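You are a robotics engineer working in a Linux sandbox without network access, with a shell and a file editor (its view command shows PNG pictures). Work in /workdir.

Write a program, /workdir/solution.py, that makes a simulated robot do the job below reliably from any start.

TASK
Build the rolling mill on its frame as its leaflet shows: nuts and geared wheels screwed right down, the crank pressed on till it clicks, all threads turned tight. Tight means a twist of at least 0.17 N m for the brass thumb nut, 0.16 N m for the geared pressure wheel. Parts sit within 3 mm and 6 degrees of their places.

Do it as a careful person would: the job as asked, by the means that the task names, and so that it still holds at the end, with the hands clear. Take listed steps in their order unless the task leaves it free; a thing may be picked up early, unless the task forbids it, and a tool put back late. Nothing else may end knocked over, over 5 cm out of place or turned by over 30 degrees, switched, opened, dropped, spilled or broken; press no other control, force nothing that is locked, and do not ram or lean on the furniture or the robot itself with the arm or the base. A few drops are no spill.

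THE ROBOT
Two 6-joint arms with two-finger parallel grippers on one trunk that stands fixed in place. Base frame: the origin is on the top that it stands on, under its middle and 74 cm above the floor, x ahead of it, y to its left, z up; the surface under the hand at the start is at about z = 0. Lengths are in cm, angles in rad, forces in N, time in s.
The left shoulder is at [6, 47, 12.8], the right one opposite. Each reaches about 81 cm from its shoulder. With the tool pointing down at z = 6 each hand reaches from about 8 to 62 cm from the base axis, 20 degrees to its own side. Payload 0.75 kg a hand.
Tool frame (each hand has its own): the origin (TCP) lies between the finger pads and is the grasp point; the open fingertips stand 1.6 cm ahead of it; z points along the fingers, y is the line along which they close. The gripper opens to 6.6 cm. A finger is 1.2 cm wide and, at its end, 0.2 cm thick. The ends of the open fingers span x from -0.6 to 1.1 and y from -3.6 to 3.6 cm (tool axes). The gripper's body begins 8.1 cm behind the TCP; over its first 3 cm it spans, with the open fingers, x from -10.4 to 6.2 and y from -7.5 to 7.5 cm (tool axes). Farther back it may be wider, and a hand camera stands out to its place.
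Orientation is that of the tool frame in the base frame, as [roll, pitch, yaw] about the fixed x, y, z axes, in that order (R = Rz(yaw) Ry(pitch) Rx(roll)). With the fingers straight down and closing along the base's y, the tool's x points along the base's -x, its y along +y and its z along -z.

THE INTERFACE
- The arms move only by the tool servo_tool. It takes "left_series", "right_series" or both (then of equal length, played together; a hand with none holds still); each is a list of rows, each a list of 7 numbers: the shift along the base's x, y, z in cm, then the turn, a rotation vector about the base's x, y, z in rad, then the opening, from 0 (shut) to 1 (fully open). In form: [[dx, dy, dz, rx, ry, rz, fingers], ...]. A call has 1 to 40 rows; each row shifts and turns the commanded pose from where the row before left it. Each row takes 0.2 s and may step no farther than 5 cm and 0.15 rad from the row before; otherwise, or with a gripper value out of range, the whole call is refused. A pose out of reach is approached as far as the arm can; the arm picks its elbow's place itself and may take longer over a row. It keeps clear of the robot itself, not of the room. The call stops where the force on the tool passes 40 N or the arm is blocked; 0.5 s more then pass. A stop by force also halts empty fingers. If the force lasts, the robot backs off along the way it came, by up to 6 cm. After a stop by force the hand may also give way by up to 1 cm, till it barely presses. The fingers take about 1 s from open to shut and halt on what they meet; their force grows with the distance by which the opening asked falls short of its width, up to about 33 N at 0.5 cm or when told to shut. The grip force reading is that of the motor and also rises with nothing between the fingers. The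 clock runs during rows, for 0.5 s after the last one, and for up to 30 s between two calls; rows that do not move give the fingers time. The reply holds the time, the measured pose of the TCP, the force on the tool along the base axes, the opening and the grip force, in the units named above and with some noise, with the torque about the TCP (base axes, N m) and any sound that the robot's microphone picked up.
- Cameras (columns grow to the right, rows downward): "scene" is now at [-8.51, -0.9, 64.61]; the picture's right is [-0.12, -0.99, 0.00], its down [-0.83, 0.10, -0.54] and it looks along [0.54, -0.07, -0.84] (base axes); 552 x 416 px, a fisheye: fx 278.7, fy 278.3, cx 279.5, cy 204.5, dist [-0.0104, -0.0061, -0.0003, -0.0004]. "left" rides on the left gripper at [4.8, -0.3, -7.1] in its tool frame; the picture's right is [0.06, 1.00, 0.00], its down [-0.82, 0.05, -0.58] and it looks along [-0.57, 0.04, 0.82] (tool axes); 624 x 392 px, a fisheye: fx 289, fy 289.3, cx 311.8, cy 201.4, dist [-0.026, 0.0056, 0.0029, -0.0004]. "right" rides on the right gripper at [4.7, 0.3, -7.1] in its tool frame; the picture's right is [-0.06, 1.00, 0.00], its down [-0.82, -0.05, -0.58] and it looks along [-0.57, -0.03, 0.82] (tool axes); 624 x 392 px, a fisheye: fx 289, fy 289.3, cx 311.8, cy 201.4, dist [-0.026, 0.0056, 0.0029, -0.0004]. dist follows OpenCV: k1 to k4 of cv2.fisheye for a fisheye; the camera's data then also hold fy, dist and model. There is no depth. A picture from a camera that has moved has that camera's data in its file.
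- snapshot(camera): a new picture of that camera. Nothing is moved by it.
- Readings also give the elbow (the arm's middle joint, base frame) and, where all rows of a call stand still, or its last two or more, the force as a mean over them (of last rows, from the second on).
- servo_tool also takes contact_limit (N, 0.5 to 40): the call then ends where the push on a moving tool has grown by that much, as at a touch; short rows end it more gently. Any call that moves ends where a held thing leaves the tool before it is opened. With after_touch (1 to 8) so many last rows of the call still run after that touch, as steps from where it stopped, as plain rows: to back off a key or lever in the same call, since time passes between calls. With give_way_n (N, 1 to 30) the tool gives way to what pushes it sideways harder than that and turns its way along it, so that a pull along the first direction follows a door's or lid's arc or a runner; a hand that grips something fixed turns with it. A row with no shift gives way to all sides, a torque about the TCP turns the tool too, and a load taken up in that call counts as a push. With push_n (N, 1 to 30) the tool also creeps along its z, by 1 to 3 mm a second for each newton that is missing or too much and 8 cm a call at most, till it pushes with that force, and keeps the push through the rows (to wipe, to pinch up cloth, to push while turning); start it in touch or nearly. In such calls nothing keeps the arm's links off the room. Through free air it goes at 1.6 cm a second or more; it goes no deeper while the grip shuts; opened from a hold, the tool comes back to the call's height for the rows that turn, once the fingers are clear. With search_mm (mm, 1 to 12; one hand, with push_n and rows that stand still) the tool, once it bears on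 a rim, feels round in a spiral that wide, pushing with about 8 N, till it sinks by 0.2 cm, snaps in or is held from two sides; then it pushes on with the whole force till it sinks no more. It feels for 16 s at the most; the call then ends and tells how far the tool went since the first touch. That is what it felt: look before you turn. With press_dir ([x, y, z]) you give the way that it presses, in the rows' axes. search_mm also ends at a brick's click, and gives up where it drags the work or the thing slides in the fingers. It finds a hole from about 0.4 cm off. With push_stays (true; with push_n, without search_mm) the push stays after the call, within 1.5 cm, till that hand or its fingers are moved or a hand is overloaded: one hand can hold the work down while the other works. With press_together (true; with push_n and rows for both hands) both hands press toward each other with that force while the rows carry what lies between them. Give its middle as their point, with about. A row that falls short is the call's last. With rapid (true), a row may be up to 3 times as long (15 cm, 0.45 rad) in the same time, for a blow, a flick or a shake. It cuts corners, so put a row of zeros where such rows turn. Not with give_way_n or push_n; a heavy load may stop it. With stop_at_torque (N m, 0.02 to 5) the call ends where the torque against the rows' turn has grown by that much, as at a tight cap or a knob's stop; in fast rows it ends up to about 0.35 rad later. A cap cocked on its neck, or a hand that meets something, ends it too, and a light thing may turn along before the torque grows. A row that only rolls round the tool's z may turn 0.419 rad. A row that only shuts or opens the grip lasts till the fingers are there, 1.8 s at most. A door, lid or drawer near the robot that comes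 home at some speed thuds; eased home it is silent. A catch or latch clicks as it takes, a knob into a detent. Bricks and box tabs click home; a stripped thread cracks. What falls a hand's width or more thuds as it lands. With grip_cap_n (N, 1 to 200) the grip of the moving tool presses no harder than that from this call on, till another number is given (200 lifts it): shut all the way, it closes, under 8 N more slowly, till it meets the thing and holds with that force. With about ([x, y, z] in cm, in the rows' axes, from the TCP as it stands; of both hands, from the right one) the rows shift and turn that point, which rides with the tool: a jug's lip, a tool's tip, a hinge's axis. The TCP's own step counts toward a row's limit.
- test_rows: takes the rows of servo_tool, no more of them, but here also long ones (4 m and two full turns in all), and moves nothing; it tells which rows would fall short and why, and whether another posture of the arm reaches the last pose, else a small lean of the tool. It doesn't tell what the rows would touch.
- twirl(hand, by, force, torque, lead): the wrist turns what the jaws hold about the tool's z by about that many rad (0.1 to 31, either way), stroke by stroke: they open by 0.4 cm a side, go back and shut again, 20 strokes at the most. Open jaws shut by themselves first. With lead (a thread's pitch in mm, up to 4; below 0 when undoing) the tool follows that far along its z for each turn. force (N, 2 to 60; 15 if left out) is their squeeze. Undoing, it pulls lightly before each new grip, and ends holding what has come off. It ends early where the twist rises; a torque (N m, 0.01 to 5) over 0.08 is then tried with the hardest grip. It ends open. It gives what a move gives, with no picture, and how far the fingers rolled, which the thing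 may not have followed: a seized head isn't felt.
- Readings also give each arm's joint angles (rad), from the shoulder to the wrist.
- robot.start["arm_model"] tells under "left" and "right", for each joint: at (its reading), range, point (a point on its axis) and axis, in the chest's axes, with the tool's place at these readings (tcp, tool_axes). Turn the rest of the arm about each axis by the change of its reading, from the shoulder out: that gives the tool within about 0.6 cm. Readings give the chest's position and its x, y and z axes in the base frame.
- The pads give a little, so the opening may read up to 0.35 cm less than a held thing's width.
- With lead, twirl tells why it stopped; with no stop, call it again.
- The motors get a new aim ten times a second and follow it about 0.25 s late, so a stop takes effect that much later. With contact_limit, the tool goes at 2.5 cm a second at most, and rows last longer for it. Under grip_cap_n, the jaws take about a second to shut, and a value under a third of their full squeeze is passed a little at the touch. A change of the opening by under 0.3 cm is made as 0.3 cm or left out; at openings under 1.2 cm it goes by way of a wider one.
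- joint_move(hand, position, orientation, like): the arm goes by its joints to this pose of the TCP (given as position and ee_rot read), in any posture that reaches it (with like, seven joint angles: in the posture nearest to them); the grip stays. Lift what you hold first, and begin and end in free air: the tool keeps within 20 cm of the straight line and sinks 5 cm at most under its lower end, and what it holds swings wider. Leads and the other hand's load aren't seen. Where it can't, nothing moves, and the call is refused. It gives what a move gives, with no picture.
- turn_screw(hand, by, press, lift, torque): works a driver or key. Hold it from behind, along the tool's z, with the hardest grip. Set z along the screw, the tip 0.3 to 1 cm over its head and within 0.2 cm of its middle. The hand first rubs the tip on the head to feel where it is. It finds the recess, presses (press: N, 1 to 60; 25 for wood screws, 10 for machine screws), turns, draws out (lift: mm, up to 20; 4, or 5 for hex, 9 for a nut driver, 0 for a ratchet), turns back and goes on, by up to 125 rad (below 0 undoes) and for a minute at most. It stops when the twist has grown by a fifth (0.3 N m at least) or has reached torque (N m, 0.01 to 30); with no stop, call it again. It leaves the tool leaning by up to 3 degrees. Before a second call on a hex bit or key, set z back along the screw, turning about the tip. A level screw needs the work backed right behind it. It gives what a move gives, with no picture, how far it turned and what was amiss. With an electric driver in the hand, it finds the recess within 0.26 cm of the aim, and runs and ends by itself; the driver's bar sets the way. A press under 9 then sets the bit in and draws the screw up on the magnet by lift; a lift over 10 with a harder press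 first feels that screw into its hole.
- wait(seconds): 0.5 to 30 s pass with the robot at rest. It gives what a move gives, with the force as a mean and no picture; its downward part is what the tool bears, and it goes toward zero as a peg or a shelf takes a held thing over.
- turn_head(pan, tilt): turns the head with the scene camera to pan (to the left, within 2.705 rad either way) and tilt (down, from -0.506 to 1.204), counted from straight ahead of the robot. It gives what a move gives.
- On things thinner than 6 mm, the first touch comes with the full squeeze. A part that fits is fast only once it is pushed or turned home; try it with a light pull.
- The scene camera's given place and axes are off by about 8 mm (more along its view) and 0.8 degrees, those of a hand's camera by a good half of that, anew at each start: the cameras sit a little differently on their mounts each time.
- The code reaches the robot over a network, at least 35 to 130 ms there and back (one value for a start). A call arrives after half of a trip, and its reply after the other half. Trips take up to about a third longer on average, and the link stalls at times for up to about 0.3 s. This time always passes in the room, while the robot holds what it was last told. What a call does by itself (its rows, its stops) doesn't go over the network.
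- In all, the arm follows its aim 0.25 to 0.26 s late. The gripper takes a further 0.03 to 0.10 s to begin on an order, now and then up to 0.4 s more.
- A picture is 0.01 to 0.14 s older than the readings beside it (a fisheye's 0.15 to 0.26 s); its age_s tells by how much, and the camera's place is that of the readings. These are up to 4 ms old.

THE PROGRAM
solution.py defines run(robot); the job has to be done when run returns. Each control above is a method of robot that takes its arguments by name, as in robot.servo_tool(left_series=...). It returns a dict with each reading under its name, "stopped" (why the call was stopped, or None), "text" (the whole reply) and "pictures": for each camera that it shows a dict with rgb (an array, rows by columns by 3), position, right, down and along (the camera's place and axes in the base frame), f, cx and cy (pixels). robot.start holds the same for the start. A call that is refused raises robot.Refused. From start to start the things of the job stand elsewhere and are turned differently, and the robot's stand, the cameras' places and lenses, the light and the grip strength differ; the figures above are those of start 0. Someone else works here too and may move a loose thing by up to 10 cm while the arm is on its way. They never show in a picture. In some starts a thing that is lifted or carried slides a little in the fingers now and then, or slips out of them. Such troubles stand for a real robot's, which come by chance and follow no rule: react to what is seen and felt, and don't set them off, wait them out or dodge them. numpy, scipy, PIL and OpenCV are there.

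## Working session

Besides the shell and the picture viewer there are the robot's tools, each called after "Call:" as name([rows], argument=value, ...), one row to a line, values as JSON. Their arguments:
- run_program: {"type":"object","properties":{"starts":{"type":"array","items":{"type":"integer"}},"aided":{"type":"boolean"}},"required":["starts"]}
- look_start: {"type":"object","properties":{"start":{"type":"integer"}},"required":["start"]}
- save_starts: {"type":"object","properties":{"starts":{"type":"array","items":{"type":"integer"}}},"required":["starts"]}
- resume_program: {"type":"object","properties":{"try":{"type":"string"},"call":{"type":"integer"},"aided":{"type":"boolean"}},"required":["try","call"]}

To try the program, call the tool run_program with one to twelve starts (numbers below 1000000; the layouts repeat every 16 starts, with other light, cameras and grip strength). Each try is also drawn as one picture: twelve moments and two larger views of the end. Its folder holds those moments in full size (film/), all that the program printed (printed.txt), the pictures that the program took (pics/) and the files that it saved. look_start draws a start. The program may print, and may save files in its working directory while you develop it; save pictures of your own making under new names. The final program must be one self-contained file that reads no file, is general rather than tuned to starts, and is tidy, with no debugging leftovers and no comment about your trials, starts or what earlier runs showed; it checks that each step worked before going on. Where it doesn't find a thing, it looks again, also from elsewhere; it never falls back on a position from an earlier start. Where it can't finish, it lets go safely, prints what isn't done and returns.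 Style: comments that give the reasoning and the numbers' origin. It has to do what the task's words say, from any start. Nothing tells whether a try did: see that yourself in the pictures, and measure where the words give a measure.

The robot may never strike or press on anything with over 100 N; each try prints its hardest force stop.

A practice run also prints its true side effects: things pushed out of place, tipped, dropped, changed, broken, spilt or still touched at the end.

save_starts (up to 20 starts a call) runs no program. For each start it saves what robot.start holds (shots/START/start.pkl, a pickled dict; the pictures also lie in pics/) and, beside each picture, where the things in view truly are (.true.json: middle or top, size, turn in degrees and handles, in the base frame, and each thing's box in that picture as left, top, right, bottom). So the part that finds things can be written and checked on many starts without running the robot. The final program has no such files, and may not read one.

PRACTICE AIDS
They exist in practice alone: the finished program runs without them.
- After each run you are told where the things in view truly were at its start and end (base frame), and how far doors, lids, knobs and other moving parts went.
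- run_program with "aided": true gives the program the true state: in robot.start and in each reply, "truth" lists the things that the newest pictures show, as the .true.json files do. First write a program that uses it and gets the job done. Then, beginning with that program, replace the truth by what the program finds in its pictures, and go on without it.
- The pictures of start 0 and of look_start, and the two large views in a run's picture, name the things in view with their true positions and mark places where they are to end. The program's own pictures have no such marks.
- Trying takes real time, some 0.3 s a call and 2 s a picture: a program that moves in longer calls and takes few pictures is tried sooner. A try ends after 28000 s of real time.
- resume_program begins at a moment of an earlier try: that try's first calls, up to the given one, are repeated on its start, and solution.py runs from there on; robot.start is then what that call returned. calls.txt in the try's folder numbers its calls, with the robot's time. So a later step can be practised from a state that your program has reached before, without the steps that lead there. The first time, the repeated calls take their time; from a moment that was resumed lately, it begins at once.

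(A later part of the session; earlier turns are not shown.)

```bash
cd /workdir/dev; cat src/e_arm.py
```

```text
from d_fit import *  # DEV
# ------------------------------------------------------------------------------------------------
# An arm.  All poses from here on are in the mill's axes.
# ------------------------------------------------------------------------------------------------
class Trouble(Exception):
    """A step did not work out; the text tells what was seen or felt."""


def box_points(x0, x1, y0, y1, z0, z1, gap=2.6):
    spans = (np.linspace(a, b, 1 + math.ceil((b - a) / gap)) for a, b in ((x0, x1), (y0, y1), (z0, z1)))
    return list(itertools.product(*spans))


# The hand behind its fingers, as the other hand's camera shows it: rail, camera, and the bracket
# opposite.  The links are balls from the hand's motor to the wrist, the elbow and the shoulder.
HAND_BODY = np.array(box_points(-3, 2.8, -7.5, 7.5, -11, -8.1, 3) + box_points(4.2, 6.2, -1.1, 1.1, -9, -7)
                     + box_points(-10.4, -5.5, -2.3, 2.3, -14.5, -9.6))
LINK_RADIUS = 3.3

# How far a joint's command leads it while it moves against friction (rad): found by stepping the
# command to and fro.  A command anywhere between these two limits leaves the joint standing.
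PLAY = vec(5.2, 5.0, 5.6, 1.3, 1.6, 4.8) / 1000
GIVE = vec(4, 3.9, 3.2, 10.9, 5.0, 20) / 1e5      # rad for each N cm
ARM_LENGTH = 59.9       # shoulder to wrist: 60.6 with a straight elbow, which is too poorly steered
JOINT_STEP, ROW_SHIFT, ROW_TURN = 0.2, 3.6, 0.125     # the most for a row, with room left for PLAY

# How far the readings may be from the truth: the arm's foot, its joints' zeros, the camera's seat.
BASE_DOUBT, MOUNT_DOUBT = (1.5, 1.5, 0.2, 0.3, 0.3, 2.0), (0.45, 0.45, 0.8, 0.3, 0.3, 0.3)
JOINT_DOUBT = (1.5, 0.7, 0.7, 3, 2, 2.5)
MODEL_DOUBT = doubt(0.06, 0.06, 0.06, 0.15, 0.15, 0.15)      # what all that leaves unexplained


def reading_pose(reply, side):
    return pose(reply[side + "_position"], Rotation.from_euler("xyz", reply[side + "_ee_rot"]).as_matrix())


class Arm:
    """Moves one arm by its joints, and learns from its own pictures where it truly is.

    The robot takes steps of the tool's commanded pose, so each row is the step between the poses of
    two sets of commanded joint angles. `q` holds the angles as they are read, and `lead` how far
    the command is ahead of them, apart from the sag under gravity.
    """

    def __init__(self, robot, side, base):
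        self.robot, self.side, self.sign = robot, side, 1 if side == "left" else -1
        self.base, self.told_base, self.zeros, self.errors, self.sightings = base, base, np.zeros(6), np.zeros(18), {}
        self.mount = self.told_mount = inv(reading_pose(robot.start, side)) @ Camera(robot.start["pictures"][side]).T
        self.cover = self.prior = np.diag(np.concatenate([
            np.diag(doubt(*BASE_DOUBT)), np.radians(JOINT_DOUBT) ** 2, np.diag(doubt(*MOUNT_DOUBT))]))
        self.white = bench_colour(robot.start["pictures"][side]["rgb"])
        self.lead, self.load, self.opening, self.held = np.zeros(6), 0.0, FULL_OPENING, None
        self.read(robot.start)

    def read(self, reply):
        self.reply, self.width = reply, reply[self.side + "_gripper_width"]
        # The position reads to 0.1 mm and the angles only to 1.5 mrad, so it refines them.
        q, T = np.delete(reply[self.side + "_joint angles"], 2), reading_pose(reply, self.side)
        J, off = jacobian(self.side, q, T), -untwist(inv(T) @ forward(self.side, q))
        self.q = q + J.T @ np.linalg.solve(J @ J.T + np.diag([25, 25, 25, 1, 1, 1]), off)
        if self.held:
            self.held.X = self.tool() @ self.held.hold
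        return reply

    def tool(self, q=None):
        return self.base @ forward(self.side, (self.q if q is None else q) + self.zeros)

    def joints(self, T):
        """The readings at which the tool is truly at T; None if the arm can't work there."""
        q = inverse(self.side, inv(self.base) @ T)
        return q - self.zeros if q is not None and self.slack(q - self.zeros) > 0 else None

    @staticmethod
    def slack(q):
        """How far (rad) a posture is from the joints' stops and from a straight elbow or wrist."""
        return min((q - JOINT_MIN).min() - 0.05, (JOINT_MAX - q).min() - 0.05, q[2] - 0.42, q[4] - 0.25, 2.1 - abs(q[3]))

    def eased(self, T, pivot):
        """The pose T, leant about a point just so far that the wrist is within the arm's length."""
        shoulder = apply(self.base, SHOULDER[self.side])
        for _ in range(3):
            wrist = apply(T, -HAND * EZ)
            axis = np.cross(wrist - pivot, unit(shoulder - wrist))
            excess = max(norm(wrist - shoulder) - ARM_LENGTH, 0)
            T = pose(pivot) @ turn(axis, min(math.degrees(excess / (norm(axis) + 1e-6)), 30)) @ pose(-pivot) @ T
        return T

    def raised(self, q, up, aside=(0, 0)):
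        """The posture with the tool that much higher, and drawn in where the arm is too short for that."""
        T = shift(*aside, up) @ forward(self.side, q)
        wrist = apply(T, -HAND * EZ) - SHOULDER[self.side]
        length = max(norm(wrist - (*aside, up)), ARM_LENGTH - 1.4)
        inward = min(math.sqrt(max(length ** 2 - wrist[2] ** 2, 100)) / norm(wrist[:2]) - 1, 0)
        higher = inverse(self.side, shift(*wrist[:2] * inward) @ T)
        return q if higher is None else np.clip(higher, JOINT_MIN + 0.06, JOINT_MAX - 0.06)

    def sag(self, q):
        """How far each joint hangs from its command."""
        links = link_poses(self.side, q)
        return sum(-weight * GIVE * jacobian(self.side, q, pose(links[j][:3, 3]))[2] * (np.arange(6) < j)
                   for j, weight in ((2, 3.3), (3, 5.3), (6, 4.4 + self.load)))

    def bear(self, load):
        """From now on the hand carries that many newtons, while its command stays where it is."""
        before, self.load = self.sag(self.q), load
        self.lead = self.lead + self.sag(self.q) - before

    def play(self, q):
        return PLAY + 0.32 * np.abs(self.sag(q))

    def gaps(self, room, postures, opening=None, load=None):
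        """For each posture, the least gap to the room; `load` is a (shape, pose in the tool's axes)."""
        links = link_poses(self.side, np.atleast_2d(postures) + self.zeros)
        hand = [Fingers(self.width if opening is None else opening).hull(), HAND_BODY]
        if load:
            hand.append(apply(load[1], load[0].skin[::len(load[0].skin) // 70]))
        hand = np.vstack(hand)
        shoulder, elbow, wrist, tcp = (links[j][:, None, :3, 3] for j in (1, 2, 3, 6))
        chain = [a + (b - a) * np.array(shares)[:, None] for a, b, shares in (
            (wrist, tcp, (0.15, 0.3)), (elbow, wrist, np.linspace(0, 1, 8)), (shoulder, elbow, (0.4, 0.6, 0.8)))]
        points = np.concatenate([hand @ links[6][:, :3, :3].transpose(0, 2, 1) + tcp] + chain, 1)
        radii = np.where(np.arange(points.shape[1]) < len(hand), 0, LINK_RADIUS)
        return room.gaps(apply(self.base, points), radii).min(1)

    def send(self, postures, leads, rest=0, **options):
        """One row for each posture, commanded with its lead, then `rest` rows that stand still."""
        commands = [q - self.sag(q) + lead for q, lead in zip([self.q, *postures], [self.lead, *leads])]
        poses, rows, fingers = forward(self.side, commands), [], float(np.clip(self.opening / FULL_OPENING, 0, 1))
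        for A, B in zip(poses, poses[1:]):
            step = np.concatenate([B[:3, 3] - A[:3, 3], log_rot(B @ inv(A))])
            n = max(1, math.ceil(norm(step[:3]) / 4.9), math.ceil(norm(step[3:]) / (0.44 if options.get("rapid") else 0.148)))
            rows += [(step / n).tolist() + [fingers]] * n
        rows += [[0.0] * 6 + [fingers]] * rest
        for i in range(0, len(rows), 40):
            reply = self.read(self.robot.servo_tool(**{self.side + "_series": rows[i:i + 40]}, **options))
            if reply["stopped"]:
                self.lead = np.zeros(6)     # a stop puts the command back to about where the tool is
                return reply
        self.lead = commands[-1] + self.sag(self.q) - self.q
        return reply

    def follow(self, postures, rest=0, free=True, **options):
        """Goes through postures with friction made up for. Joints with nowhere to go are left slack."""
        steps = np.diff([self.q, *postures], axis=0)
        travel, play = np.abs(steps).sum(0), self.play(postures[-1])
        leads = np.sign(steps) * play * (travel > 0.2 * play)
        reply = self.send(postures, leads, rest, **options)
        if free and not reply["stopped"]:
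            # A joint that has just moved freely trails by its play; the rest of its error lies in
            # where the command is thought to be, and is put right by saying so.
            last = np.abs(np.where(np.cumprod(leads[::-1] == leads[-1], 0), steps[::-1], 0).sum(0))
            self.lead = np.where(last > 2 * play + 0.004, leads[-1], np.clip(self.lead, -play, play))
        return reply

    def paced(self, corners, pace):
        """Postures along straight lines in joint space, one to a row: slow at corners and at full stretch."""
        postures = []
        for a, b in zip([self.q, *corners], corners):
            fine = np.linspace(a, b, 17)
            poses = forward(self.side, fine)
            rows = np.cumsum([0] + [
                max(np.abs(b - a).max() / 16 / JOINT_STEP, norm(B[:3, 3] - A[:3, 3]) / ROW_SHIFT,
                    math.radians(angle_between(A, B)) / ROW_TURN) / (pace * np.clip((q[2] - 0.3) / 0.5, 0.3, 1))
                for q, A, B in zip(fine, poses, poses[1:])])
            done = np.cumsum([0.4] + [1] * math.ceil(rows[-1] - 1.1) + [0.5, 0.2])
            postures += [a + (b - a) * s for s in np.interp(done * rows[-1] / done[-1], rows, np.linspace(0, 1, 17))]
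        return postures

    def line(self, T, step, start=None):
        """Postures that take the tool straight to T, `step` cm to a row."""
        A = self.tool(start)
        n = max(1, math.ceil(max(norm(T[:3, 3] - A[:3, 3]), angle_between(A, T) / 4) / step))
        postures = [inverse(self.side, inv(self.base) @ blend(A, T, (i + 1) / n)) for i in range(n)]
        if any(q is None or self.slack(q - self.zeros) < -0.12 for q in postures):
            raise Trouble(f"the {self.side} arm can't follow that line")
        return [q - self.zeros for q in postures]

    def grip(self, opening, **options):
        self.opening = opening
        return self.send([self.q], [self.lead], **options)

    def picture(self):
        """A new picture, placed where the arm's model has the camera."""
        view = View(self.robot.snapshot(camera=self.side)["pictures"][self.side], self.white)
        view.screens, view.q = [(Fingers(self.width), inv(self.mount))], self.q
        return view.placed(self.tool() @ self.mount)

    def sensitivity(self, q):
        """How the camera's pose, in its own axes, depends on the 18 errors of the arm's model."""
        eye = self.tool(q) @ self.mount
        return np.hstack([adjoint(inv(eye)), jacobian(self.side, q + self.zeros, inv(self.base) @ eye), np.eye(6)])

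    def calibrate(self):
        """Least squares for those errors over all sightings; those that disagree count for little."""
        for _ in range(3):
            A, b = np.linalg.inv(self.prior), -np.linalg.solve(self.prior, self.errors)
            for q, eye, weight in self.sightings.values():
                H, told = (np.eye(18)[12:], self.mount) if q is None else (self.sensitivity(q), self.tool(q) @ self.mount)
                off = untwist(inv(told) @ eye)
                surprise = off @ np.linalg.solve(np.linalg.inv(weight) + H @ self.cover @ H.T, off)
                G = H.T @ weight / (1 + (surprise / 25) ** 2)
                A, b = A + G @ H, b + G @ off
            self.errors = self.errors + np.linalg.solve(A, b)
            self.base, self.zeros = twist(self.errors[:6]) @ self.told_base, self.errors[6:12]
            self.mount = self.told_mount @ twist(self.errors[12:])
        self.cover = np.linalg.inv(A)

    def place_by_frame(self, view, others):
        """The view, placed by the frame's edges in it, which also improves the model; else None."""
        self.base = twist(self.errors[:6]) @ self.told_base
        view = view.placed(self.tool(view.q) @ self.mount)
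        frame, X, H = SHAPES["frame"], np.eye(4), self.sensitivity(view.q)
        if view.shows(frame.skin[::25]).mean() < 0.15:
            return None
        cover = 2 * (H @ self.cover @ H.T + MODEL_DOUBT)
        far = norm(view.T[:3, 3] - frame.middle)
        pixels = view.f[0] * math.sqrt(np.trace(cover[:3, :3]) / far ** 2 + np.trace(cover[3:, 3:]))
        if pixels > 6:
            X = seek(view, "frame", X, cover, view.T, view.open_pixels(others))[0]
        fit = Fit([view], frame, X, cover, others, view.T, reach=9)
        log("frame", self.side, "px", pixels, "edges", fit.edges, "n", fit.count, "moved", untwist(shift(z=-10) @ fit.X @ shift(z=10)) * DEG)  # DEV
        if fit.edges < 0.3 or fit.count < 60:
            return None
        # One sighting is kept for each neighbourhood of postures, since those err together.
        self.sightings[tuple(np.round(view.q / 0.25))] = (view.q, *fit.camera_alone(view.T, MODEL_DOUBT))
        self.calibrate()
        view = view.placed(inv(fit.X) @ view.T)
        self.base = view.T @ inv(self.tool(view.q) @ self.mount) @ self.base     # exact for moves from here
        return view

    def place_by_fingers(self, views):
        """Finds the camera's seat on the hand: the open fingers are what stays dark in all views."""
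        light = np.sort([view.rgb for view in views], 0)[-4:-1].mean(0)
        view = View({**self.robot.start["pictures"][self.side], "rgb": light.astype(np.uint8)}, self.white)
        view.T, fingers = self.mount, Fingers(self.width)
        p, t, _ = fingers.seen_edges(None)
        dark = (light.mean(2) < 0.42 * self.white.mean()).astype(np.uint8)
        away = cv2.distanceTransform(dark, cv2.DIST_L2, 3) + cv2.distanceTransform(1 - dark, cv2.DIST_L2, 3)
        shifts = box_points(-1.3, 1.3, -1.3, 1.3, -2.2, 2.2, 0.17) @ view.T[:3, :3].T
        best = shifts[np.minimum(sample(away, view.project(p + shifts[:, None])), 10).mean(1).argmin()]
        fit = Fit([view], fingers, pose(best), doubt(*MOUNT_DOUBT), about=view.T)
        log("fingers", self.side, fit.edges, untwist(inv(view.T) @ fit.X @ view.T) * DEG)  # DEV
        if fit.edges < 0.5:
            raise Trouble(f"the {self.side} camera does not show its own fingers")
        self.sightings["fingers"] = (None, *fit.camera_alone(view.T, doubt(0.02, 0.02, 0.03, 0.1, 0.1, 0.2)))
        self.calibrate()
        for view in views:
            view.screens = [(fingers, inv(self.mount))]
```

```bash
cd /workdir/dev; cat src/f_cell.py
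```

```text
from e_arm import *  # DEV
# ------------------------------------------------------------------------------------------------
# The workplace: what lies where, and how an arm gets about in it.
# ------------------------------------------------------------------------------------------------
# What is looked for: how many there are, at what height they stand, and the least quality of a fit
# that counts as a find (wrong places reach about 0.15).  Plain, bright things are looked for last,
# when the places of all others can be left out.
KIT = {"guard": (1, 0, 0.25), "tee": (1, 2.78, 0.25), "bridge": (1, 0, 0.22), "crank": (1, 0, 0.2),
       "rolls": (1, 0, 0.13), "holder": (1, 0, 0.27), "shoe": (2, 0, 0.2), "spacer": (2, 0, 0.2),
       "saddle": (2, 0, 0.2), "nut": (2, 0, 0.27), "wheel": (2, 0.2, 0.15), "guide": (1, 0, 0.2)}

# Room that the hands keep out of: the leaflet, which leans back behind the mat, and the next job
# along the bench, with its own leaflet and the small things in front of it.
LEAFLET = (Shape([box(0, 9, -21.5, 21, 0, 31, "white")], gap=3), shift(20.3) @ turn(EY, 31))
KEEP_OUT = [(LEAFLET[0].prisms, LEAFLET[1]),
            ([box(-8, 16, -53, -41, 0, 27, None), box(19, 45, -90, -45, 0, 28, None),
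              box(-16, 5, -60, -35, 0, 4, None)], np.eye(4))]
ROBOT_FEET = [rod(6.5, 0, 8, None, -2, 0), rod(5, 0, 70, None, -3.5, 0)] + [rod(10, 0, 9, None, 6, s * 47) for s in SIGNS]

# The left hand's first pictures (the right hand's are mirrored): the point looked at, the bearing of
# the look, the fingers' lean out of the vertical, and the distance.  The close ones are for the frame.
SURVEY = [((-3, 24, 0), -90, 5, 38), ((-15, 12, 0), -125, 5, 37), ((0, 0, 8), -100, 15, 26), ((0, 0, 8), -55, 38, 30),
          ((5, 10, 0), -15, 12, 38), ((14, 22, 0), -65, 0, 37), ((12, 2, 0), -100, 5, 38)]
VIEW_CHANGES = sorted(itertools.product((0, 10, -10, 20, 30, 40), (0, 20, -20, 45, -45, 80, -80), (1, 1.15, 1.35, 1.7)),
                      key=lambda c: (c[0] / 15) ** 2 + (c[1] / 35) ** 2 + (c[2] - 1) ** 2 * 25)
HOLD_DOUBT, SLIP_DOUBT = doubt(0.2, 0.08, 0.2, 1.5, 5, 1.5), doubt(0.4, 0.03, 0.4, 0.5, 12, 0.5)
TRAVEL_GAP = 2.2        # the tool strays up to about 1.2 cm from its path at speed


class Thing:
    """Something on the bench at X (None: not known). In a hand, `hold` is its pose in the tool's axes."""

    def __init__(self, kind, X=None):
        self.kind, self.shape, self.X, self.hold, self.fitted = kind, SHAPES[kind], X, None, False
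        self.clearness = 0.0

    @property
    def middle(self):
        return apply(self.X, self.shape.middle)


class Cell:
    def __init__(self, robot):
        self.robot = robot
        picture = robot.start["pictures"]["scene"]
        fit = find_frame(View(picture, bench_colour(picture["rgb"])))
        if fit is None:
            raise Trouble("the mill's frame is not to be seen")
        self.base = inv(flat(*fit.X[:2, 3], yaw_of(fit.X)))
        self.arms = [Arm(robot, side, self.base) for side in ("left", "right")]
        self.things = [Thing("frame", np.eye(4))] + [Thing(kind) for kind in IN_CRADLE] + [
            Thing(kind) for kind, (count, _, _) in KIT.items() for _ in range(count) if kind != "rolls"]
        self.parked = set()

    def placed(self, *but):
        """(shape, pose) of all known things but those."""
        return [(t.shape, t.X) for t in self.things if t.X is not None and t not in but]

    def room(self, *but, beside=None, more=()):
        """What there is to keep clear of, without those things; with the arm `beside`, if given."""
        placed = [(shape.prisms, X) for shape, X in self.placed(*but)] + KEEP_OUT + [(ROBOT_FEET, self.base), *more]
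        if beside:
            links = link_poses(beside.side, beside.q + beside.zeros)
            placed += [([box(-10.4, 6.2, -7.5, 7.5, -22, TIP, None)], beside.base @ links[6]),
                       ([box(-4, 4, -4, 4, -3, FOREARM + 3, None)], beside.base @ links[2])]
        return Room(placed)

    def other(self, arm):
        return self.arms[arm is self.arms[0]]

    # ---- getting about ----

    def go(self, arm, goal, more=()):
        """Takes an arm to a posture through free air, with the other arm out of the way."""
        if not np.array_equal(goal, self.rest_posture(arm)):
            self.park(self.other(arm), more)
        self.parked.discard(arm)
        room = self.room(arm.held, beside=self.other(arm), more=more)
        for pace in (1, 0.35):      # friction alone can pass for a force of 40 N on a stretched arm
            way = self.find_way(arm, room, goal, 0.25) or self.find_way(arm, room, goal, 0.05)
            if not way:
                raise Trouble(f"the {arm.side} arm has no clear way")
            stopped = arm.follow(arm.paced(way, pace))["stopped"]
            if not stopped:
                return
        raise Trouble(f"the {arm.side} arm was {stopped}")

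    @staticmethod
    def find_way(arm, room, goal, slope):
        """The corners of a short, clear way. Near its ends, the gap need only grow by `slope`."""
        ends, load = np.array([arm.q, goal]), arm.held and (arm.held.shape, arm.held.hold)
        end_gaps, end_places = arm.gaps(room, ends, load=load), forward(arm.side, ends)[:, :3, 3]

        def are_clear(postures):
            way = np.linalg.norm(forward(arm.side, postures)[:, None, :3, 3] - end_places, axis=2)
            return arm.gaps(room, postures, load=load) > np.minimum((end_gaps + slope * way).min(1), TRAVEL_GAP) - 0.2

        @functools.cache
        def is_open(i, j):
            count = 3 + int(np.abs((nodes[j] - nodes[i]) * (45, 45, 35, 20, 20, 10)).max() / 1.5)
            postures = np.linspace(nodes[i], nodes[j], count)
            return are_clear(postures[1::5]).all() and are_clear(postures).all()

        vias = [arm.raised(q, up, aside) for q in (*ends, ends.mean(0)) for up in (4, 9, 15, 22)
                for aside in ((0, 0), (7, 0), (-7, 0), (0, 7), (0, -7))]
        vias = np.array([q for q in [*vias, *(arm.raised(ends.mean(0), 12) + 0.3 * SCATTER[:40])] if arm.slack(q) > -0.1])
        nodes = np.vstack([ends, vias[are_clear(vias)]])
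        lengths = np.linalg.norm((nodes[:, None] - nodes) * (3, 3, 2, 1.5, 1.5, 1), axis=2) + 0.25
        while True:     # only the legs of the way that is shortest so far are checked
            before, way = dijkstra(lengths, indices=0, return_predecessors=True)[1], [1]
            if before[1] < 0:
                return None
            while way[0]:
                way.insert(0, int(before[way[0]]))
            blocked = next((leg for leg in zip(way, way[1:]) if not is_open(*sorted(leg))), None)
            if blocked is None:
                log("go", arm.side, slope, len(way), is_open.cache_info().currsize, arm.tool(goal)[:3, 3])  # DEV
                return list(nodes[way[1:]])
            lengths[blocked] = lengths[blocked[::-1]] = math.inf

    @staticmethod
    def rest_posture(arm):
        return inverse(arm.side, shift(26, 38 * arm.sign, 33) @ turn(EZ, -50 * arm.sign) @ turn(EY, -8) @ DOWN)

    def park(self, arm, more=()):
        if arm not in self.parked:
            self.go(arm, self.rest_posture(arm), more)
            self.parked.add(arm)

    # ---- looking ----

    def look(self, arm):
        """A new picture from a hand, placed by the frame where enough of that shows."""
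        view, thing = arm.picture(), arm.held
        if thing:
            self.see_held(arm, view)
            view.screens.append((thing.shape, inv(arm.mount) @ thing.hold))
        before = arm.mount
        view = arm.place_by_frame(view, self.placed(self.things[0], thing)) or view.placed(arm.tool() @ arm.mount)
        if thing:
            thing.hold = arm.mount @ inv(before) @ thing.hold
            thing.X = arm.tool() @ thing.hold
        SEEN.append((len(self.robot.calls) - 1, view.T, arm.mount, arm.width, [(t.kind, t.X) for t in self.things]))  # DEV
        return view

    def see_held(self, arm, view):
        """Measures how a thing sits in the fingers. The pads leave it free to slide and to pivot."""
        thing, tool = arm.held, arm.tool()
        X, pads, others = tool @ thing.hold, tool @ shift(PAD_X, 0, 1), self.placed(thing)
        fit = Fit([view], thing.shape, X, HOLD_DOUBT, others, pads, reach=14)
        if fit.edges < max(0.3, 0.8 * thing.clearness):
            guesses = seek(view, thing.kind, X, SLIP_DOUBT, pads, view.open_pixels(within=9.5), 4)[:15:5]
            fits = [Fit([view], thing.shape, guess, HOLD_DOUBT, others, pads, reach=9) for guess in guesses]
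            log("  held alternatives", fit.edges, *(f.edges for f in fits))  # DEV
            fit = max([fit] + [f for f in fits if f.quality > 1.1 * fit.quality], key=lambda f: f.quality)
        log("held", thing.kind, fit.edges, fit.colour, fit.count, untwist(inv(pads) @ fit.X @ inv(X) @ pads) * DEG)  # DEV
        thing.hold, thing.clearness = inv(tool) @ fit.X, fit.edges

    def aim(self, arm, target, bearing, lean, distance, more=()):
        """Brings a hand's camera to look at a point, as nearly in that way as it can; False if not."""
        room = self.room(arm.held, more=more)
        for more_lean, aside, farther in VIEW_CHANGES:
            R = turn(EZ, bearing + aside) @ turn(EY, -lean - more_lean) @ DOWN
            # The point is put 15 degrees off the picture's middle, away from the fingers.
            q = arm.joints(pose(target - apply(R @ arm.mount, distance * farther * vec(0, -0.26, 0.97))) @ R)
            if q is not None and arm.gaps(room, q)[0] > TRAVEL_GAP + 0.3:
                self.go(arm, q, more)
                return True
        return False

    def free_spots(self, spots, but=()):
        """Those of the spots where a loose thing could stand."""
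        points = np.insert(spots, 2, 0.9, axis=1)
        on_bench = (apply(inv(self.base), points)[:, 0] > -8) & (spots[:, 0] < np.where(np.abs(spots[:, 1]) < 21, 20, 34))
        return spots[on_bench & (self.room(*but).gaps(points) > 0.85)]

    def survey(self):
        """Pictures from all round with each hand, to calibrate the arms and to find the parts."""
        unknown = [([box(-60, 60, -80, 80, 0, STUD_TOP, None)], np.eye(4))]     # nothing loose is taller
        views = []
        for arm in self.arms[::-1]:
            own = []
            for (x, y, z), bearing, lean, distance in SURVEY:
                if self.aim(arm, vec(x, y * arm.sign, z), bearing * arm.sign, lean, distance, unknown):
                    own.append(arm.picture())
            views += self.calibrate(arm, own)
        self.find_parts(views)
        for x, y in itertools.product((-22, 14), (26, 0, -26)):
            arm = self.arms[int(y + inv(self.base)[1, 3] < 0)]
            if any(t.X is None for t in self.things) and self.aim(arm, vec(x, y, 0), -60 * arm.sign, -10, 33, unknown):
                views.append(self.look(arm))
                self.find_parts(views)

    @staticmethod
    def calibrate(arm, views):
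        arm.white = set_white(views)
        arm.place_by_fingers(views)
        for view in sorted(views, key=lambda v: norm(v.T[:3, 3])):
            arm.place_by_frame(view, ())
        views = [arm.place_by_frame(view, ()) or view.placed(arm.tool(view.q) @ arm.mount) for view in views]
        if len(arm.sightings) < 4:
            raise Trouble(f"the {arm.side} camera can't make out the frame")
        arm.white = set_white(views)
        return views

    def find_parts(self, views):
        """Looks in the views for each thing whose place is not known, standing as it was laid out."""
        masked = [(view, view.open_pixels([(SHAPES["frame"], np.eye(4)), (LEAFLET[0], shift(-1.5) @ LEAFLET[1])]))
                  for view in views]
        for tries, (kind, (_, height, least)) in itertools.product((9, 50), KIT.items()):
            pieces = IN_CRADLE if kind == "rolls" else {kind: np.eye(4)}
            if all(t.X is not None for t in self.things if t.kind in pieces):
                continue
            holder = [t for t in self.things if t.kind == "holder" and height > 0]
            spots = self.free_spots(grid(-38, 34, -42, 46, 0.6), holder)
            guesses = search(masked, kind, shift(z=height), spots, tries)[:3 + tries // 9]
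            fits = [Fit(near, SHAPES[kind], X, doubt(0.5, 0.5, 0.3 if kind == "wheel" else 0.1, 0.2, 0.2, 5), self.placed())
                    for _, X, near in guesses]
            log("find", kind, *(f"{g[0]:.2f}/{f.quality:.2f}({f.X[0, 3]:.0f},{f.X[1, 3]:.0f})" for g, f in zip(guesses, fits)))  # DEV
            for fit in sorted(fits, key=lambda f: -f.quality):
                twice = any(norm(t.X[:2, 3] - fit.X[:2, 3]) < 2.2 for t in self.things if t.kind == kind and t.X is not None)
                for piece, X in pieces.items():
                    missing = [t for t in self.things if t.kind == piece and t.X is None]
                    if missing and fit.quality > least and not twice:
                        missing[0].X = fit.X @ X
```

```bash
cd /workdir/dev; cat src/g_hand.py src/h_job.py
```

```text
from f_cell import *  # DEV
# ------------------------------------------------------------------------------------------------
# Handling: how each part can be held, which hand takes it, and how it is taken up and set down.
# ------------------------------------------------------------------------------------------------
class Grasp:
    """The pads on a point of a thing, with the tips `depth` beyond it. T is the tool's pose there.

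    At yaw 0 the fingers close along the thing's y; they lean about the line they close along."""

    def __init__(self, point, depth, width, yaw, lean, pad=PAD_X):
        self.T = pose(point) @ turn(EZ, yaw) @ turn(EY, lean) @ DOWN @ shift(-pad, 0, depth - TIP)
        self.point, self.width, self.lean = vec(*point), width, lean
        self.wide, self.loose = min(width + 1.8, FULL_OPENING), min(width + 0.7, FULL_OPENING)


def grasps(point, depth, width, yaws, pad=PAD_X, leans=(0, 12, -12, 24, -24, 36, -36, 48, -48)):
    return [Grasp(point, depth, width, yaw, lean, pad) for yaw in yaws for lean in leans]


def block_grasps(height):
    """On the faces between the grooves, as the housing needs it, or else on the ends of two flanges."""
    return grasps((0, 0, height), 0.55, 2.31, (0, 180)) + [
        g for s in SIGNS for g in grasps((0, s, height + 0.1), 0.6, 3.97, (90, -90))]


ALL_ROUND = range(0, 360, 30)
GRASPS = {      # what gets turned is held on the tool's axis, and so are the rolls, for room
    "saddle": block_grasps(1.15), "spacer": block_grasps(2.3), "shoe": block_grasps(1.65),
    "drive roll": grasps((0, 0, 0), 0.7, 3.48, (90, -90), pad=0.1),
    "top roll": grasps((0, 0, 0), 0.7, 3.48, (90, -90), pad=0.1),
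    "guard": grasps((0, -1, 11.9), 0.9, 5.18, (90, -90)),
    "guide": grasps((-0.3, 0, 9.1), 0.9, 4.78, (0, 180)),
    "bridge": grasps((0, 0, 0.75), 0.45, 3.6, (90, -90)),
    "nut": grasps((0, 0, 0.9), 0.45, 2.27, ALL_ROUND, pad=0),
    "wheel": grasps((0, 0, 5.15), 1.1, 5.66, ALL_ROUND, pad=0),
    "tee": grasps((0, 0, 6.1), 0.9, 1.38, (0, 180)),
    "crank": grasps((0, 0, 1.25), 0.6, 2.36, (0, 180)),
}
# How far a part is lifted straight up: rolls leave the cradle, wheels and the tee their holder.
LIFT = {"drive roll": 4.5, "top roll": 4.5, "wheel": 4.0, "tee": 5.0}
WEIGHT = {"drive roll": 5, "top roll": 5}      # N, from the force readings; the others weigh about 1
LEAST_GAP, MOST_EASE = 0.15, 5.0        # cm between hand and room; degrees of lean to gain reach


class Seat:
    """Where a part belongs. It goes there along its own -z and meets its place `entry` cm before.

    It may be let go up to `drop` cm early, where it is guided and the fingers can't follow."""

    def __init__(self, name, kind, X, entry, drop=0.0):
        self.name, self.kind, self.X, self.entry, self.drop = name, kind, X, entry, drop
        self.poses = [X @ turn(EZ, yaw) for yaw in range(0, 360, max(int(TURN_PERIOD.get(kind, 360)), 30))]


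class Handler(Cell):
    @staticmethod
    def effort(arm, room, poses, grasp, opening):
        """How awkward it is for an arm to have a thing at each of these poses in turn (inf: it can't)."""
        postures, ease = [], 0.0
        for X in poses:
            if (X @ grasp.T)[2, 2] > -0.3:
                return math.inf
            T = arm.eased(X @ grasp.T, apply(X, grasp.point))
            ease = max(ease, angle_between(T, X @ grasp.T))
            postures.append(arm.joints(T) if ease < MOST_EASE else None)
            if postures[-1] is None:
                return math.inf
        gap, slack = arm.gaps(room, postures, opening).min(), min(map(arm.slack, postures))
        if gap < LEAST_GAP:
            return math.inf
        return ease / 3 + 0.1 / (slack + 0.05) + 0.15 / gap + 0.03 * postures[0][5] ** 2 + (grasp.lean / 30) ** 2

    def bench_ways(self, thing, X, among=None):
        """The effort for each (arm, grasp) that can take the thing up at X, or set it down there."""
        room, poses = self.room(thing), [X, shift(z=LIFT.get(thing.kind, 3)) @ X]
        ways = {(arm, g): self.effort(arm, room, poses, g, g.wide)
                for arm, g in among or itertools.product(self.arms, GRASPS[thing.kind])}
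        return {way: effort for way, effort in ways.items() if effort < math.inf}

    def seat_effort(self, arm, room, seat, grasp):
        """The least effort with which a thing so held goes into its seat, and the pose that it takes."""
        return min(((self.effort(arm, room, [X @ shift(z=h) for h in (seat.drop, seat.entry + 0.7)], grasp, grasp.loose), X)
                    for X in seat.poses), key=lambda pair: pair[0])

    def plan(self, thing, seat):
        """The effort, arm and grasp for taking a thing up, and where it must first be set down again."""
        room, picks = self.room(thing), self.bench_ways(thing, thing.X)
        turned = thing.kind in ("nut", "wheel")
        ends = {(arm, g): self.seat_effort(arm, room, seat, g)[0]
                for arm in self.arms for g in GRASPS[thing.kind] if not (turned and g.lean)}
        ends = {way: effort for way, effort in ends.items() if effort < math.inf}
        log("plan", seat.name, "picks", len(picks), "ends", len(ends), "both", len(picks.keys() & ends.keys()))  # DEV
        plans = [(picks[way] + 2 * ends[way], *way, None) for way in picks if way in ends]
        if plans or not (picks and ends):
            return min(plans, key=lambda p: p[0], default=None)
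        picks, ends = ({w: ways[w] for w in sorted(ways, key=ways.get)[:8]} for ways in (picks, ends))
        for X in self.clear_places(thing):
            puts = self.bench_ways(thing, X, picks)
            again = puts and self.bench_ways(thing, X, ends)
            if again:
                way = min(puts, key=lambda w: picks[w] + puts[w])
                plans.append((10 + picks[way] + puts[way] + min(again[w] + 2 * ends[w] for w in again), *way, X))
            if len(plans) >= 30:
                break
        return min(plans, key=lambda p: p[0], default=None)

    def clear_places(self, thing):
        """Upright poses on bare bench, first those that both arms reach well."""
        room, spots = self.room(thing), apply(self.base, np.insert(grid(12, 42, -32, 32, 3), 2, 0, axis=1))
        radius = norm((thing.shape.hi - thing.shape.lo)[:2]) / 2
        rim = [(r * x, r * y, 3) for x, y in ring(1)[::2] for r in (radius / 2, radius + 0.5, radius + 2)]
        spots = spots[room.gaps(spots[:, None] + np.array(rim)).min(1) > 2.6]
        for spot in sorted(spots, key=lambda p: norm(p - apply(self.base, vec(18, 0, 0)))):
            for yaw in range(0, 360, 45):
                yield flat(*spot[:2], yaw) @ pose(-np.append(thing.shape.middle[:2], thing.shape.floor))

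    def locate(self, arm, thing):
        """Fits a thing in a new picture; if it is not where it was, looks for it all round there."""
        view, others = self.look(arm), self.placed(thing)
        fit = Fit([view], thing.shape, thing.X, doubt(0.5, 0.5, 0.2, 0.4, 0.4, 5), others, reach=14)
        log("locate", thing.kind, fit.edges, fit.colour, fit.moved * DEG)  # DEV
        if fit.quality < 0.2:
            raise Trouble(f"the {thing.kind} is not where it was")
        thing.X = fit.X

    def glide(self, arm, T, step=0.6, **options):
        """Takes the tool straight to T, with the lean that its reach calls for."""
        pivot = apply(T @ arm.held.hold if arm.held else T @ shift(z=TIP), 0 * EZ)
        return arm.follow(arm.line(arm.eased(T, pivot), step), 1, **options)

    def pick(self, arm, thing, grasp):
        """Takes a thing up and measures how it is held. False if it lay otherwise than was thought."""
        before, arm.opening = thing.X, FULL_OPENING
        q = arm.joints(arm.eased(before @ grasp.T, apply(before, grasp.point)))
        self.go(arm, arm.raised(q, 7.5))
        self.locate(arm, thing)
        if norm(thing.X[:3, 3] - before[:3, 3]) > 1.2 or angle_between(thing.X, before) > 12:
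            return False
        T, arm.opening = thing.X @ grasp.T, grasp.wide
        self.glide(arm, shift(z=2.6) @ T, 1.2)
        self.locate(arm, thing)
        T = thing.X @ grasp.T
        self.glide(arm, T)
        log("pick error", apply(inv(T) @ arm.tool(), TIP * EZ))  # DEV
        if norm(apply(arm.tool(), TIP * EZ) - apply(T, TIP * EZ)) > 0.2:
            self.glide(arm, T)
            log("pick error", apply(inv(T) @ arm.tool(), TIP * EZ))  # DEV
        arm.grip(0)
        log("grip", arm.width, grasp.width, arm.reply[arm.side + "_finger_force"])  # DEV
        if not -0.6 < arm.width - grasp.width < 0.25:
            raise Trouble(f"the fingers shut to {arm.width} cm on the {thing.kind}")
        off = untwist(inv(arm.tool() @ shift(z=1)) @ T @ shift(z=1)) * (1, 0, 1, 0, 1, 0)      # the pads take out the rest
        arm.held, thing.hold, thing.clearness = thing, shift(z=1) @ twist(off) @ shift(z=-1) @ inv(grasp.T), 0.0
        arm.bear(WEIGHT.get(thing.kind, 1))
        self.glide(arm, shift(z=LIFT.get(thing.kind, 3)) @ T, 1.0)
        log("lifted", arm.tool()[:3, 3] - T[:3, 3], arm.reply[arm.side + "_force"])  # DEV
        self.look(arm)
        return True

    def carry(self, arm, X):
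        """Brings the held thing to X through free air, and has a look there."""
        T = X @ inv(arm.held.hold)
        q = arm.joints(arm.eased(T, X[:3, 3]))
        if q is None:
            raise Trouble(f"the {arm.side} arm can't take the {arm.held.kind} there")
        self.go(arm, q)
        self.look(arm)

    def steer(self, arm, X, step=0.6, **options):
        """Takes the held thing straight to X; tells where it got to, in the axes of X."""
        self.glide(arm, X @ inv(arm.held.hold), step, **options)
        log("steer", untwist(inv(X) @ arm.held.X) * DEG, arm.reply[arm.side + "_force"], arm.width)  # DEV
        return (inv(X) @ arm.held.X)[:3, 3]

    def release(self, arm, opening, away):
        """Opens the fingers and draws them off along the vector `away`."""
        arm.grip(opening)
        arm.held = None
        arm.bear(0)
        self.glide(arm, pose(away) @ arm.tool(), 1.0)

    def put(self, arm, X, grasp):
        self.carry(arm, shift(z=2.5) @ X)
        self.steer(arm, shift(z=0.4) @ X)
        self.steer(arm, shift(z=-0.2) @ X, 0.2, free=False)
        arm.held.X = X
        self.release(arm, grasp.wide, 5 * EZ)

    def fetch(self, seat):
        """Gets a part for a seat into a hand that can fit it, by way of the bench if need be."""
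        for _ in range(5):
            plans = [(self.plan(t, seat), t) for t in self.things if t.kind == seat.kind and not t.fitted and t.X is not None]
            plans = [(*plan, t) for plan, t in plans if plan]
            if not plans:
                raise Trouble(f"no {seat.kind} is within reach")
            _, arm, grasp, relay, thing = min(plans, key=lambda p: p[0])
            log("fetch", seat.name, arm.side, "lean", grasp.lean, thing.X[:3, 3], "relay", relay is not None and relay[:3, 3])  # DEV
            if self.pick(arm, thing, grasp):
                if relay is None:
                    return arm, grasp
                self.put(arm, relay, grasp)
        raise Trouble(f"the {seat.kind} could not be taken up")
from g_hand import *  # DEV
# ------------------------------------------------------------------------------------------------
# The job: the leaflet's steps in their order.
# ------------------------------------------------------------------------------------------------
DRIVE_AXIS, TOP_AXIS, SHOE_TOP, BRIDGE_TOP = 8.47, 12.13, 14.36, 16.0
SIDES = (("gear side", 1), ("crank side", -1))


def block_seats(kind, z, drop):
    return [Seat(f"{side} {kind}", kind, shift(0, s * HOUSING_Y, z), PILLAR_TOP - z, drop) for side, s in SIDES]


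SEATS = [
    *block_seats("saddle", SEAT, 1.8),
    Seat("drive roll", "drive roll", shift(z=DRIVE_AXIS), PILLAR_TOP + 1.9 - DRIVE_AXIS),
    *block_seats("spacer", 8.45, 1.2),
    Seat("top roll", "top roll", shift(z=TOP_AXIS), PILLAR_TOP + 1.9 - TOP_AXIS),
    *block_seats("shoe", 12.09, 1.2),
    Seat("gear guard", "guard", shift(0, PIN_Y - 1.2, PLATE_TOP), PIN_TOP - PLATE_TOP),
    Seat("feed guide", "guide", shift(POST_X, 0, PLATE_TOP), POST_TOP - PLATE_TOP),
    Seat("bridge", "bridge", shift(z=PILLAR_TOP), STUD_TOP - PILLAR_TOP),
    *(Seat(f"{side} nut", "nut", shift(-s * STUD_X, s * HOUSING_Y, BRIDGE_TOP), STUD_TOP - BRIDGE_TOP) for side, s in SIDES),
    *(Seat(f"{side} wheel", "wheel", shift(0, s * HOUSING_Y, SHOE_TOP), BRIDGE_TOP - SHOE_TOP, 1.3) for side, s in SIDES),
    Seat("tee handle", "tee", shift(z=BRIDGE_TOP), 3.6),
    Seat("crank", "crank", shift(0, -5.4, DRIVE_AXIS) @ ALONG_Y @ turn(EZ, -90), 1.95),
]


class Job(Handler):
    def offer(self, arm, seat, grasp):
        """Holds a part just off its seat, lined up by sight; gives the pose that it is to take."""
        X = self.seat_effort(arm, self.room(arm.held), seat, grasp)[1]
        clear = {"guard": 3.0, "guide": 6.0, "bridge": 1.5, "crank": 2.0}.get(seat.kind, 2.8)
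        self.carry(arm, shift(0, 2.5 * (seat.kind == "guard")) @ X @ shift(z=seat.entry + clear))
        for _ in range(3):
            self.steer(arm, X @ shift(z=seat.entry + 0.6))
            self.look(arm)
            off = untwist(inv(X @ shift(z=seat.entry + 0.6)) @ arm.held.X)
            log("offer", off * DEG)  # DEV
            if norm(off[:2]) < 0.25:
                break
        return X

    def enter(self, arm, X, entry):
        """Dabs the part on to its place till it sinks in."""
        for k in range(16):
            aim = X @ shift(*0.012 * k * SCATTER[k, :2].clip(-1.5, 1.5), entry)
            off = self.steer(arm, aim @ shift(z=-0.45), 0.25, free=False)
            if off[2] < 0.22:
                log("entered after", k + 1)  # DEV
                return
            self.steer(arm, aim @ shift(z=0.4), 0.25)
            if k % 4 == 3:
                self.look(arm)
        raise Trouble(f"the {arm.held.kind} does not go in")

    def lowest(self, arm, X, seat, grasp):
        """How far short of X the held part is where the fingers would meet something."""
        heights = np.arange(0, seat.entry, 0.1)
        postures = [arm.line(arm.eased(X @ shift(z=h) @ inv(arm.held.hold), X[:3, 3]), 99)[0] for h in heights]
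        return heights[np.argmax(arm.gaps(self.room(arm.held), postures, grasp.loose) > 0.05)]

    def slide_block(self, arm, seat, grasp):
        """Slides a block down between its pillars, keeping it outward so that it passes the barrel."""
        X = self.offer(arm, seat, grasp)
        self.enter(arm, X, seat.entry)
        end = min(self.lowest(arm, X, seat, grasp), seat.drop - 0.25)
        for outward in (0.15, 0.3, 0.45):
            aim = shift(0, math.copysign(outward, X[1, 3])) @ X
            self.steer(arm, aim @ shift(z=min(2.2, seat.entry - 0.6)), 0.5, free=False, contact_limit=14)
            if self.steer(arm, aim @ shift(z=end), 0.25, free=False, contact_limit=14)[2] + end < max(1.3, end + 0.2):
                break
        return X

    def lay_roll(self, arm, seat, grasp):
        """Lays a roll in its grooves, midway between them, or the next blocks would not pass it."""
        X = self.offer(arm, seat, grasp)
        self.enter(arm, X, seat.entry)
        for _ in range(4):
            self.steer(arm, X @ shift(z=2.2), 0.5, free=False)
            self.look(arm)
            self.enter(arm, X, 1.5)
            self.steer(arm, X @ shift(z=0.5), 0.2)
            if abs(self.steer(arm, X @ shift(z=-0.05), 0.2, free=False)[1]) < 0.09:
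                break
        return X

    def set_on(self, arm, seat, grasp):
        X = self.offer(arm, seat, grasp)
        self.enter(arm, X, seat.entry)
        self.steer(arm, X @ shift(z=-0.3), 0.4, free=False, contact_limit=14)
        return X

    def roll_hand(self, arm, to, sink=0.0, pace=0.4, **options):
        """Rolls the hand's last joint to an angle (counted clockwise), sinking by some cm meanwhile."""
        end = arm.line(arm.eased(shift(z=-sink) @ arm.tool(), arm.tool()[:3, 3]), 9)[0]
        end[5] = ROLL_SIGN[arm.side] * to
        count = math.ceil(abs(end[5] - arm.q[5]) / pace + 1e-6)
        return arm.send(np.linspace(arm.q, end, count + 1)[1:], np.zeros((count, 6)), rapid=pace > 0.15, **options)

    def screw(self, arm, seat, grasp):
        thing = arm.held
        def tr(tag):
            r = self.robot.snapshot(camera=arm.side)
            log(tag, self.robot.t, arm.tool()[:3, 3] - X[:3, 3], arm.q[5], arm.width, arm.reply[arm.side + "_force"], arm.reply[arm.side + "_wrist_torque"][2], [(t["centre"], t["yaw"], t["tilt"]) for t in r.get("truth", []) if seat.kind in t["name"] and norm(apply(self.base, t["centre"])[:2] - X[:2, 3]) < 3])
        X = self.offer(arm, seat, grasp)
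        self.steer(arm, X @ shift(z=seat.entry - 0.45), 0.25, free=False)
        tr("on")
        log("hold", untwist(thing.hold)[:3])
        arm.held = None
        for k, kw in enumerate((dict(by=12.5, force=12, lead=1.0), dict(by=25, force=12, lead=0.5), dict(by=31, force=12, lead=0.5), dict(by=6, force=12, lead=0.5, torque=0.25))):
            arm.read(self.robot.twirl(hand=arm.side, **kw)); arm.lead, arm.opening = np.zeros(6), arm.width; tr("twirled")
            self.glide(arm, flat(*X[:2, 3], yaw_of(arm.tool() @ DOWN), BRIDGE_TOP + (0.4 if seat.kind == "nut" else 3.9) + TIP) @ DOWN); tr("centred")
        arm.held = thing
        return X

    def fit(self, seat):
        log("=====", seat.name, self.robot.t); self.robot.mark(seat.name, self)  # DEV
        arm, grasp = self.fetch(seat)
        thing, way = arm.held, self.slide_block if seat.kind in ("saddle", "spacer", "shoe") else self.lay_roll if "roll" in seat.kind else self.screw if seat.kind in ("nut", "wheel") else self.set_on
        X = way(arm, seat, grasp)
        thing.X, thing.fitted = X, True
        self.release(arm, grasp.loose, X[:3, 2] * max(3.5, STUD_TOP + 2.5 - arm.tool()[2, 3]))
        self.look(arm)
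```

```bash
cd /workdir/dev; cat rec.py x_job.py devhead.py build.py dv.py sh.py
```

```text
class Recorder:
    """DEV: records all calls."""
    def __init__(s, robot):
        s.r = robot; s.start = robot.start; s.Refused = robot.Refused; s.calls = [("start", {}, s.pack(robot.start))]; s.t0 = time.time(); s.c0 = time.process_time(); s.t = 0; s.np = 0; s.marks = {}; s.offset = 0
    def pack(s, r):
        r = dict(r); r["pictures"] = {c: {**p, "rgb": cv2.imencode(".png", p["rgb"])[1]} for c, p in r.get("pictures", {}).items()}; return r
    def __getattr__(s, name):
        def f(**kw):
            try: r = getattr(s.r, name)(**kw)
            except s.Refused as e:
                log("REFUSED", name, e); raise
            s.calls.append((name, kw, s.pack(r))); s.t = r.get("time_s", s.t)
            if name == "snapshot": s.np += 1; log(f"#{len(s.calls)-1} snap {kw['camera']} t={s.t}")
            else:
                extra = [l for l in r["text"].split("\n") if l and not l.startswith(("left_", "right_", "chest", "head pan", "time_s", "left joints", "right joints", "stops so far"))]
                if extra or r["stopped"]: log(f"#{len(s.calls)-1} {name} t={s.t}", r["stopped"], "|", " / ".join(extra))
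            return r
        return f
    def mark(s, name, cell):
        s.marks[name] = (len(s.calls) - 1 + s.offset, dump_state(cell))
    def save(s, **more):
        pickle.dump(dict(calls=s.calls, marks=s.marks, **more), open("rec.pkl", "wb")); open("log.txt", "w").write("\n".join(LOG) + "\n")
        print(f"sim {s.t} real {time.time()-s.t0:.0f} cpu {time.process_time()-s.c0:.0f} calls {len(s.calls)} pics {s.np} at {time.strftime('%H:%M:%S')}")
def dump_state(cell):
    arms = [{k: v for k, v in vars(a).items() if k not in ("robot", "held", "reply")} | {"held": a.held and cell.things.index(a.held)} for a in cell.arms]
    return copy.deepcopy(dict(base=cell.base, arms=arms, things=[{k: v for k, v in vars(t).items() if k != "shape"} for t in cell.things], parked=[a in cell.parked for a in cell.arms]))
def load_state(cls, robot, d):
    d = copy.deepcopy(d); cell = cls.__new__(cls); cell.robot, cell.base = robot, d["base"]
    cell.things = [Thing(t["kind"]) for t in d["things"]]
    for t, v in zip(cell.things, d["things"]): vars(t).update(v)
    cell.arms = [Arm.__new__(Arm) for _ in d["arms"]]
    for a, v in zip(cell.arms, d["arms"]):
        vars(a).update(v); a.robot = robot; a.held = a.held and cell.things[a.held]
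    cell.parked = {a for a, p in zip(cell.arms, d["parked"]) if p}
    return cell
def run(robot):
    import traceback, base64
    robot = Recorder(robot); job = None
    try:
        if STATE:
            robot.offset, d = pickle.loads(base64.b64decode(STATE)); job = load_state(Job, robot, d)
            for a in job.arms: a.reply = robot.start
        else:
            job = Job(robot); job.survey()
        for seat in SEATS[FIRST:LAST]:
            job.fit(seat)
        robot.mark("end", job)
    except Exception as e:
        log(traceback.format_exc()); print("FAILED", repr(e)[:200])
    finally:
        robot.save(seen=SEEN, state=job and dump_state(job))
import pickle, sys
np.set_printoptions(precision=2, suppress=True, linewidth=200)
LOG = []
def log(*a):
    LOG.append(" ".join(f"{x:.2f}" if isinstance(x, (float, np.floating)) else str(x) for x in a))
    if ECHO: print(LOG[-1])
ECHO = False
DEG = np.array([1, 1, 1, 57.3, 57.3, 57.3])
SEEN = []
import sys,glob,os
def build(extra=None,final=False,upto=None):
    out=[]
    for f in sorted(glob.glob('/workdir/dev/src/[a-z]_*.py')):
        if upto and os.path.basename(f)[0]>upto: continue
        L=[]
        for l in open(f).read().split('\n'):
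            if l.endswith('# DEVHEAD'):
                if not final: L.append(open('/workdir/dev/devhead.py').read())
            elif l.endswith('# DEV'):
                if not final and not l.startswith('from '): L.append(l)
            else: L.append(l)
        out.append('\n'.join(L).strip('\n'))
    s='\n\n\n'.join(out)+'\n'
    for e in extra or []: s+='\n\n'+open(e).read()
    open('/workdir/solution.py','w').write(s);compile(s,'s','exec');print(len(s.split('\n')),'lines')
if __name__=='__main__':
    a=sys.argv[1:]
    build([x for x in a if x.endswith('.py')],'final' in a)
import sys; sys.path.insert(0,'/workdir/dev/src')
import glob,os,importlib
globals().update({k:v for k,v in vars(importlib.import_module(os.path.basename(sorted(glob.glob("/workdir/dev/src/[a-z]_*.py"))[-1])[:-3])).items() if not k.startswith("__")})
from mos import *
np.set_printoptions(precision=2,suppress=True,linewidth=170)
def start(s): return pickle.load(open(f'/workdir/shots/{s}/start.pkl','rb'))
COL=[(0,0,255),(0,255,0),(255,0,255),(255,128,0),(0,255,255)]
def over(v,items,z=1,box=None,others=(),flip=True):
    im=(255*(v.rgb[:,:,::-1]/255.)**0.8).astype(np.uint8);x0,y0,x1,y1=box or (0,0,v.w,v.h)
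    im=cv2.warpAffine(im,np.array([[z,0,-x0*z],[0,z,-y0*z]],float),(int((x1-x0)*z),int((y1-y0)*z)),flags=cv2.INTER_CUBIC)
    for k,(sh,X) in enumerate(items):
        p=visible_edges(v,sh,X,[o for j,o in enumerate(items) if j!=k]+list(others))[0]
        for u in ((v.project(apply(X,p))-[x0,y0])*z).round().astype(int):
            if 0<=u[0]<im.shape[1] and 0<=u[1]<im.shape[0]: im[u[1]:u[1]+(2 if z>2 else 1),u[0]:u[0]+(2 if z>2 else 1)]=COL[k%5]
    return np.ascontiguousarray(im[::-1,::-1]) if flip else im
def rec(run,st):
    d=pickle.load(open(f'/workdir/runs/{int(run):03d}_start{st}/rec.pkl','rb'))
    return d
def pic(r,c=None):
    p=r['pictures'][c or list(r['pictures'])[0]]
    return {**p,'rgb':cv2.imdecode(p['rgb'],1)}
def unpack(r): return {**r,'pictures':{c:pic(r,c) for c in r['pictures']}}
class Replay:
    def __init__(s,run,st):
        s.d=rec(run,st);s.C=s.d['calls'];s.start=unpack(s.C[0][2])
    def view(s,arm,i):
        j=i
        while 'time_s' not in s.C[j][2] or arm.side+'_position' not in s.C[j][2]: j-=1
        arm.read(s.C[j][2]);s.i=i;return arm.picture()
    def snapshot(s,camera): return unpack(s.C[s.i][2])
NAMES={'saddle':'saddle','drive':'drive roll','spacer':'spacer','top roll':'top roll','shoe':'shoe','bridge':'bridge','tee':'tee','guard':'guard','guide':'guide','nut':'nut','wheel':'wheel'}
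def truth(r,base=np.eye(4)):
    out=[]
    for t in r.get('truth',[]):
        k=[v for n,v in NAMES.items() if n in t['name']]
        if not k: continue
        k=k[0];yaw=t['yaw']+(0 if 'roll' in k else -90 if k in('bridge','tee') else 90);sh=SHAPES[k]
        out.append((k,base@pose(t['centre'])@turn(EZ,yaw)@pose(-sh.middle+(0.15*EZ if k=='nut' else 0))))
    return out
exec(open('/workdir/dev/rec.py').read())
def true_base(base):
    b=inv(base)[1,3]; return shift(-32,-round((b-3)/10)*10-3)
def seen(d):
    out={}
    for i,T,M,w,things in d['seen']:
        n,kw,r=d['calls'][i];a=[a for a in d['state']['arms'] if a['side']==kw['camera']][0]
        out[i]=(r,a['white'],T,M,w,things)
    return out
def sview(s):
    r,white,T,M,w,things=s;v=View(pic(r),white).placed(T);v.screens=[(Fingers(w),inv(M))];return v,[(SHAPES[k],X) for k,X in things if X is not None]
# sh.py run start z x0,y0,x1,y1 cols i...   (i<0: no overlay)
from dv import *
a=sys.argv[1:];d=rec(a[0],a[1]);S=seen(d);ims=[];box=tuple(map(int,a[3].split(','))) if ',' in a[3] else None
for i in map(int,a[5:]):
    if i in S: v,items=sview(S[i])
    else: v,items=View(pic(d['calls'][abs(i)][2]),np.ones(3)),[]
    ims.append(label(over(v,items,float(a[2]),box),str(i)))
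mosaic(ims,int(a[4]))
```

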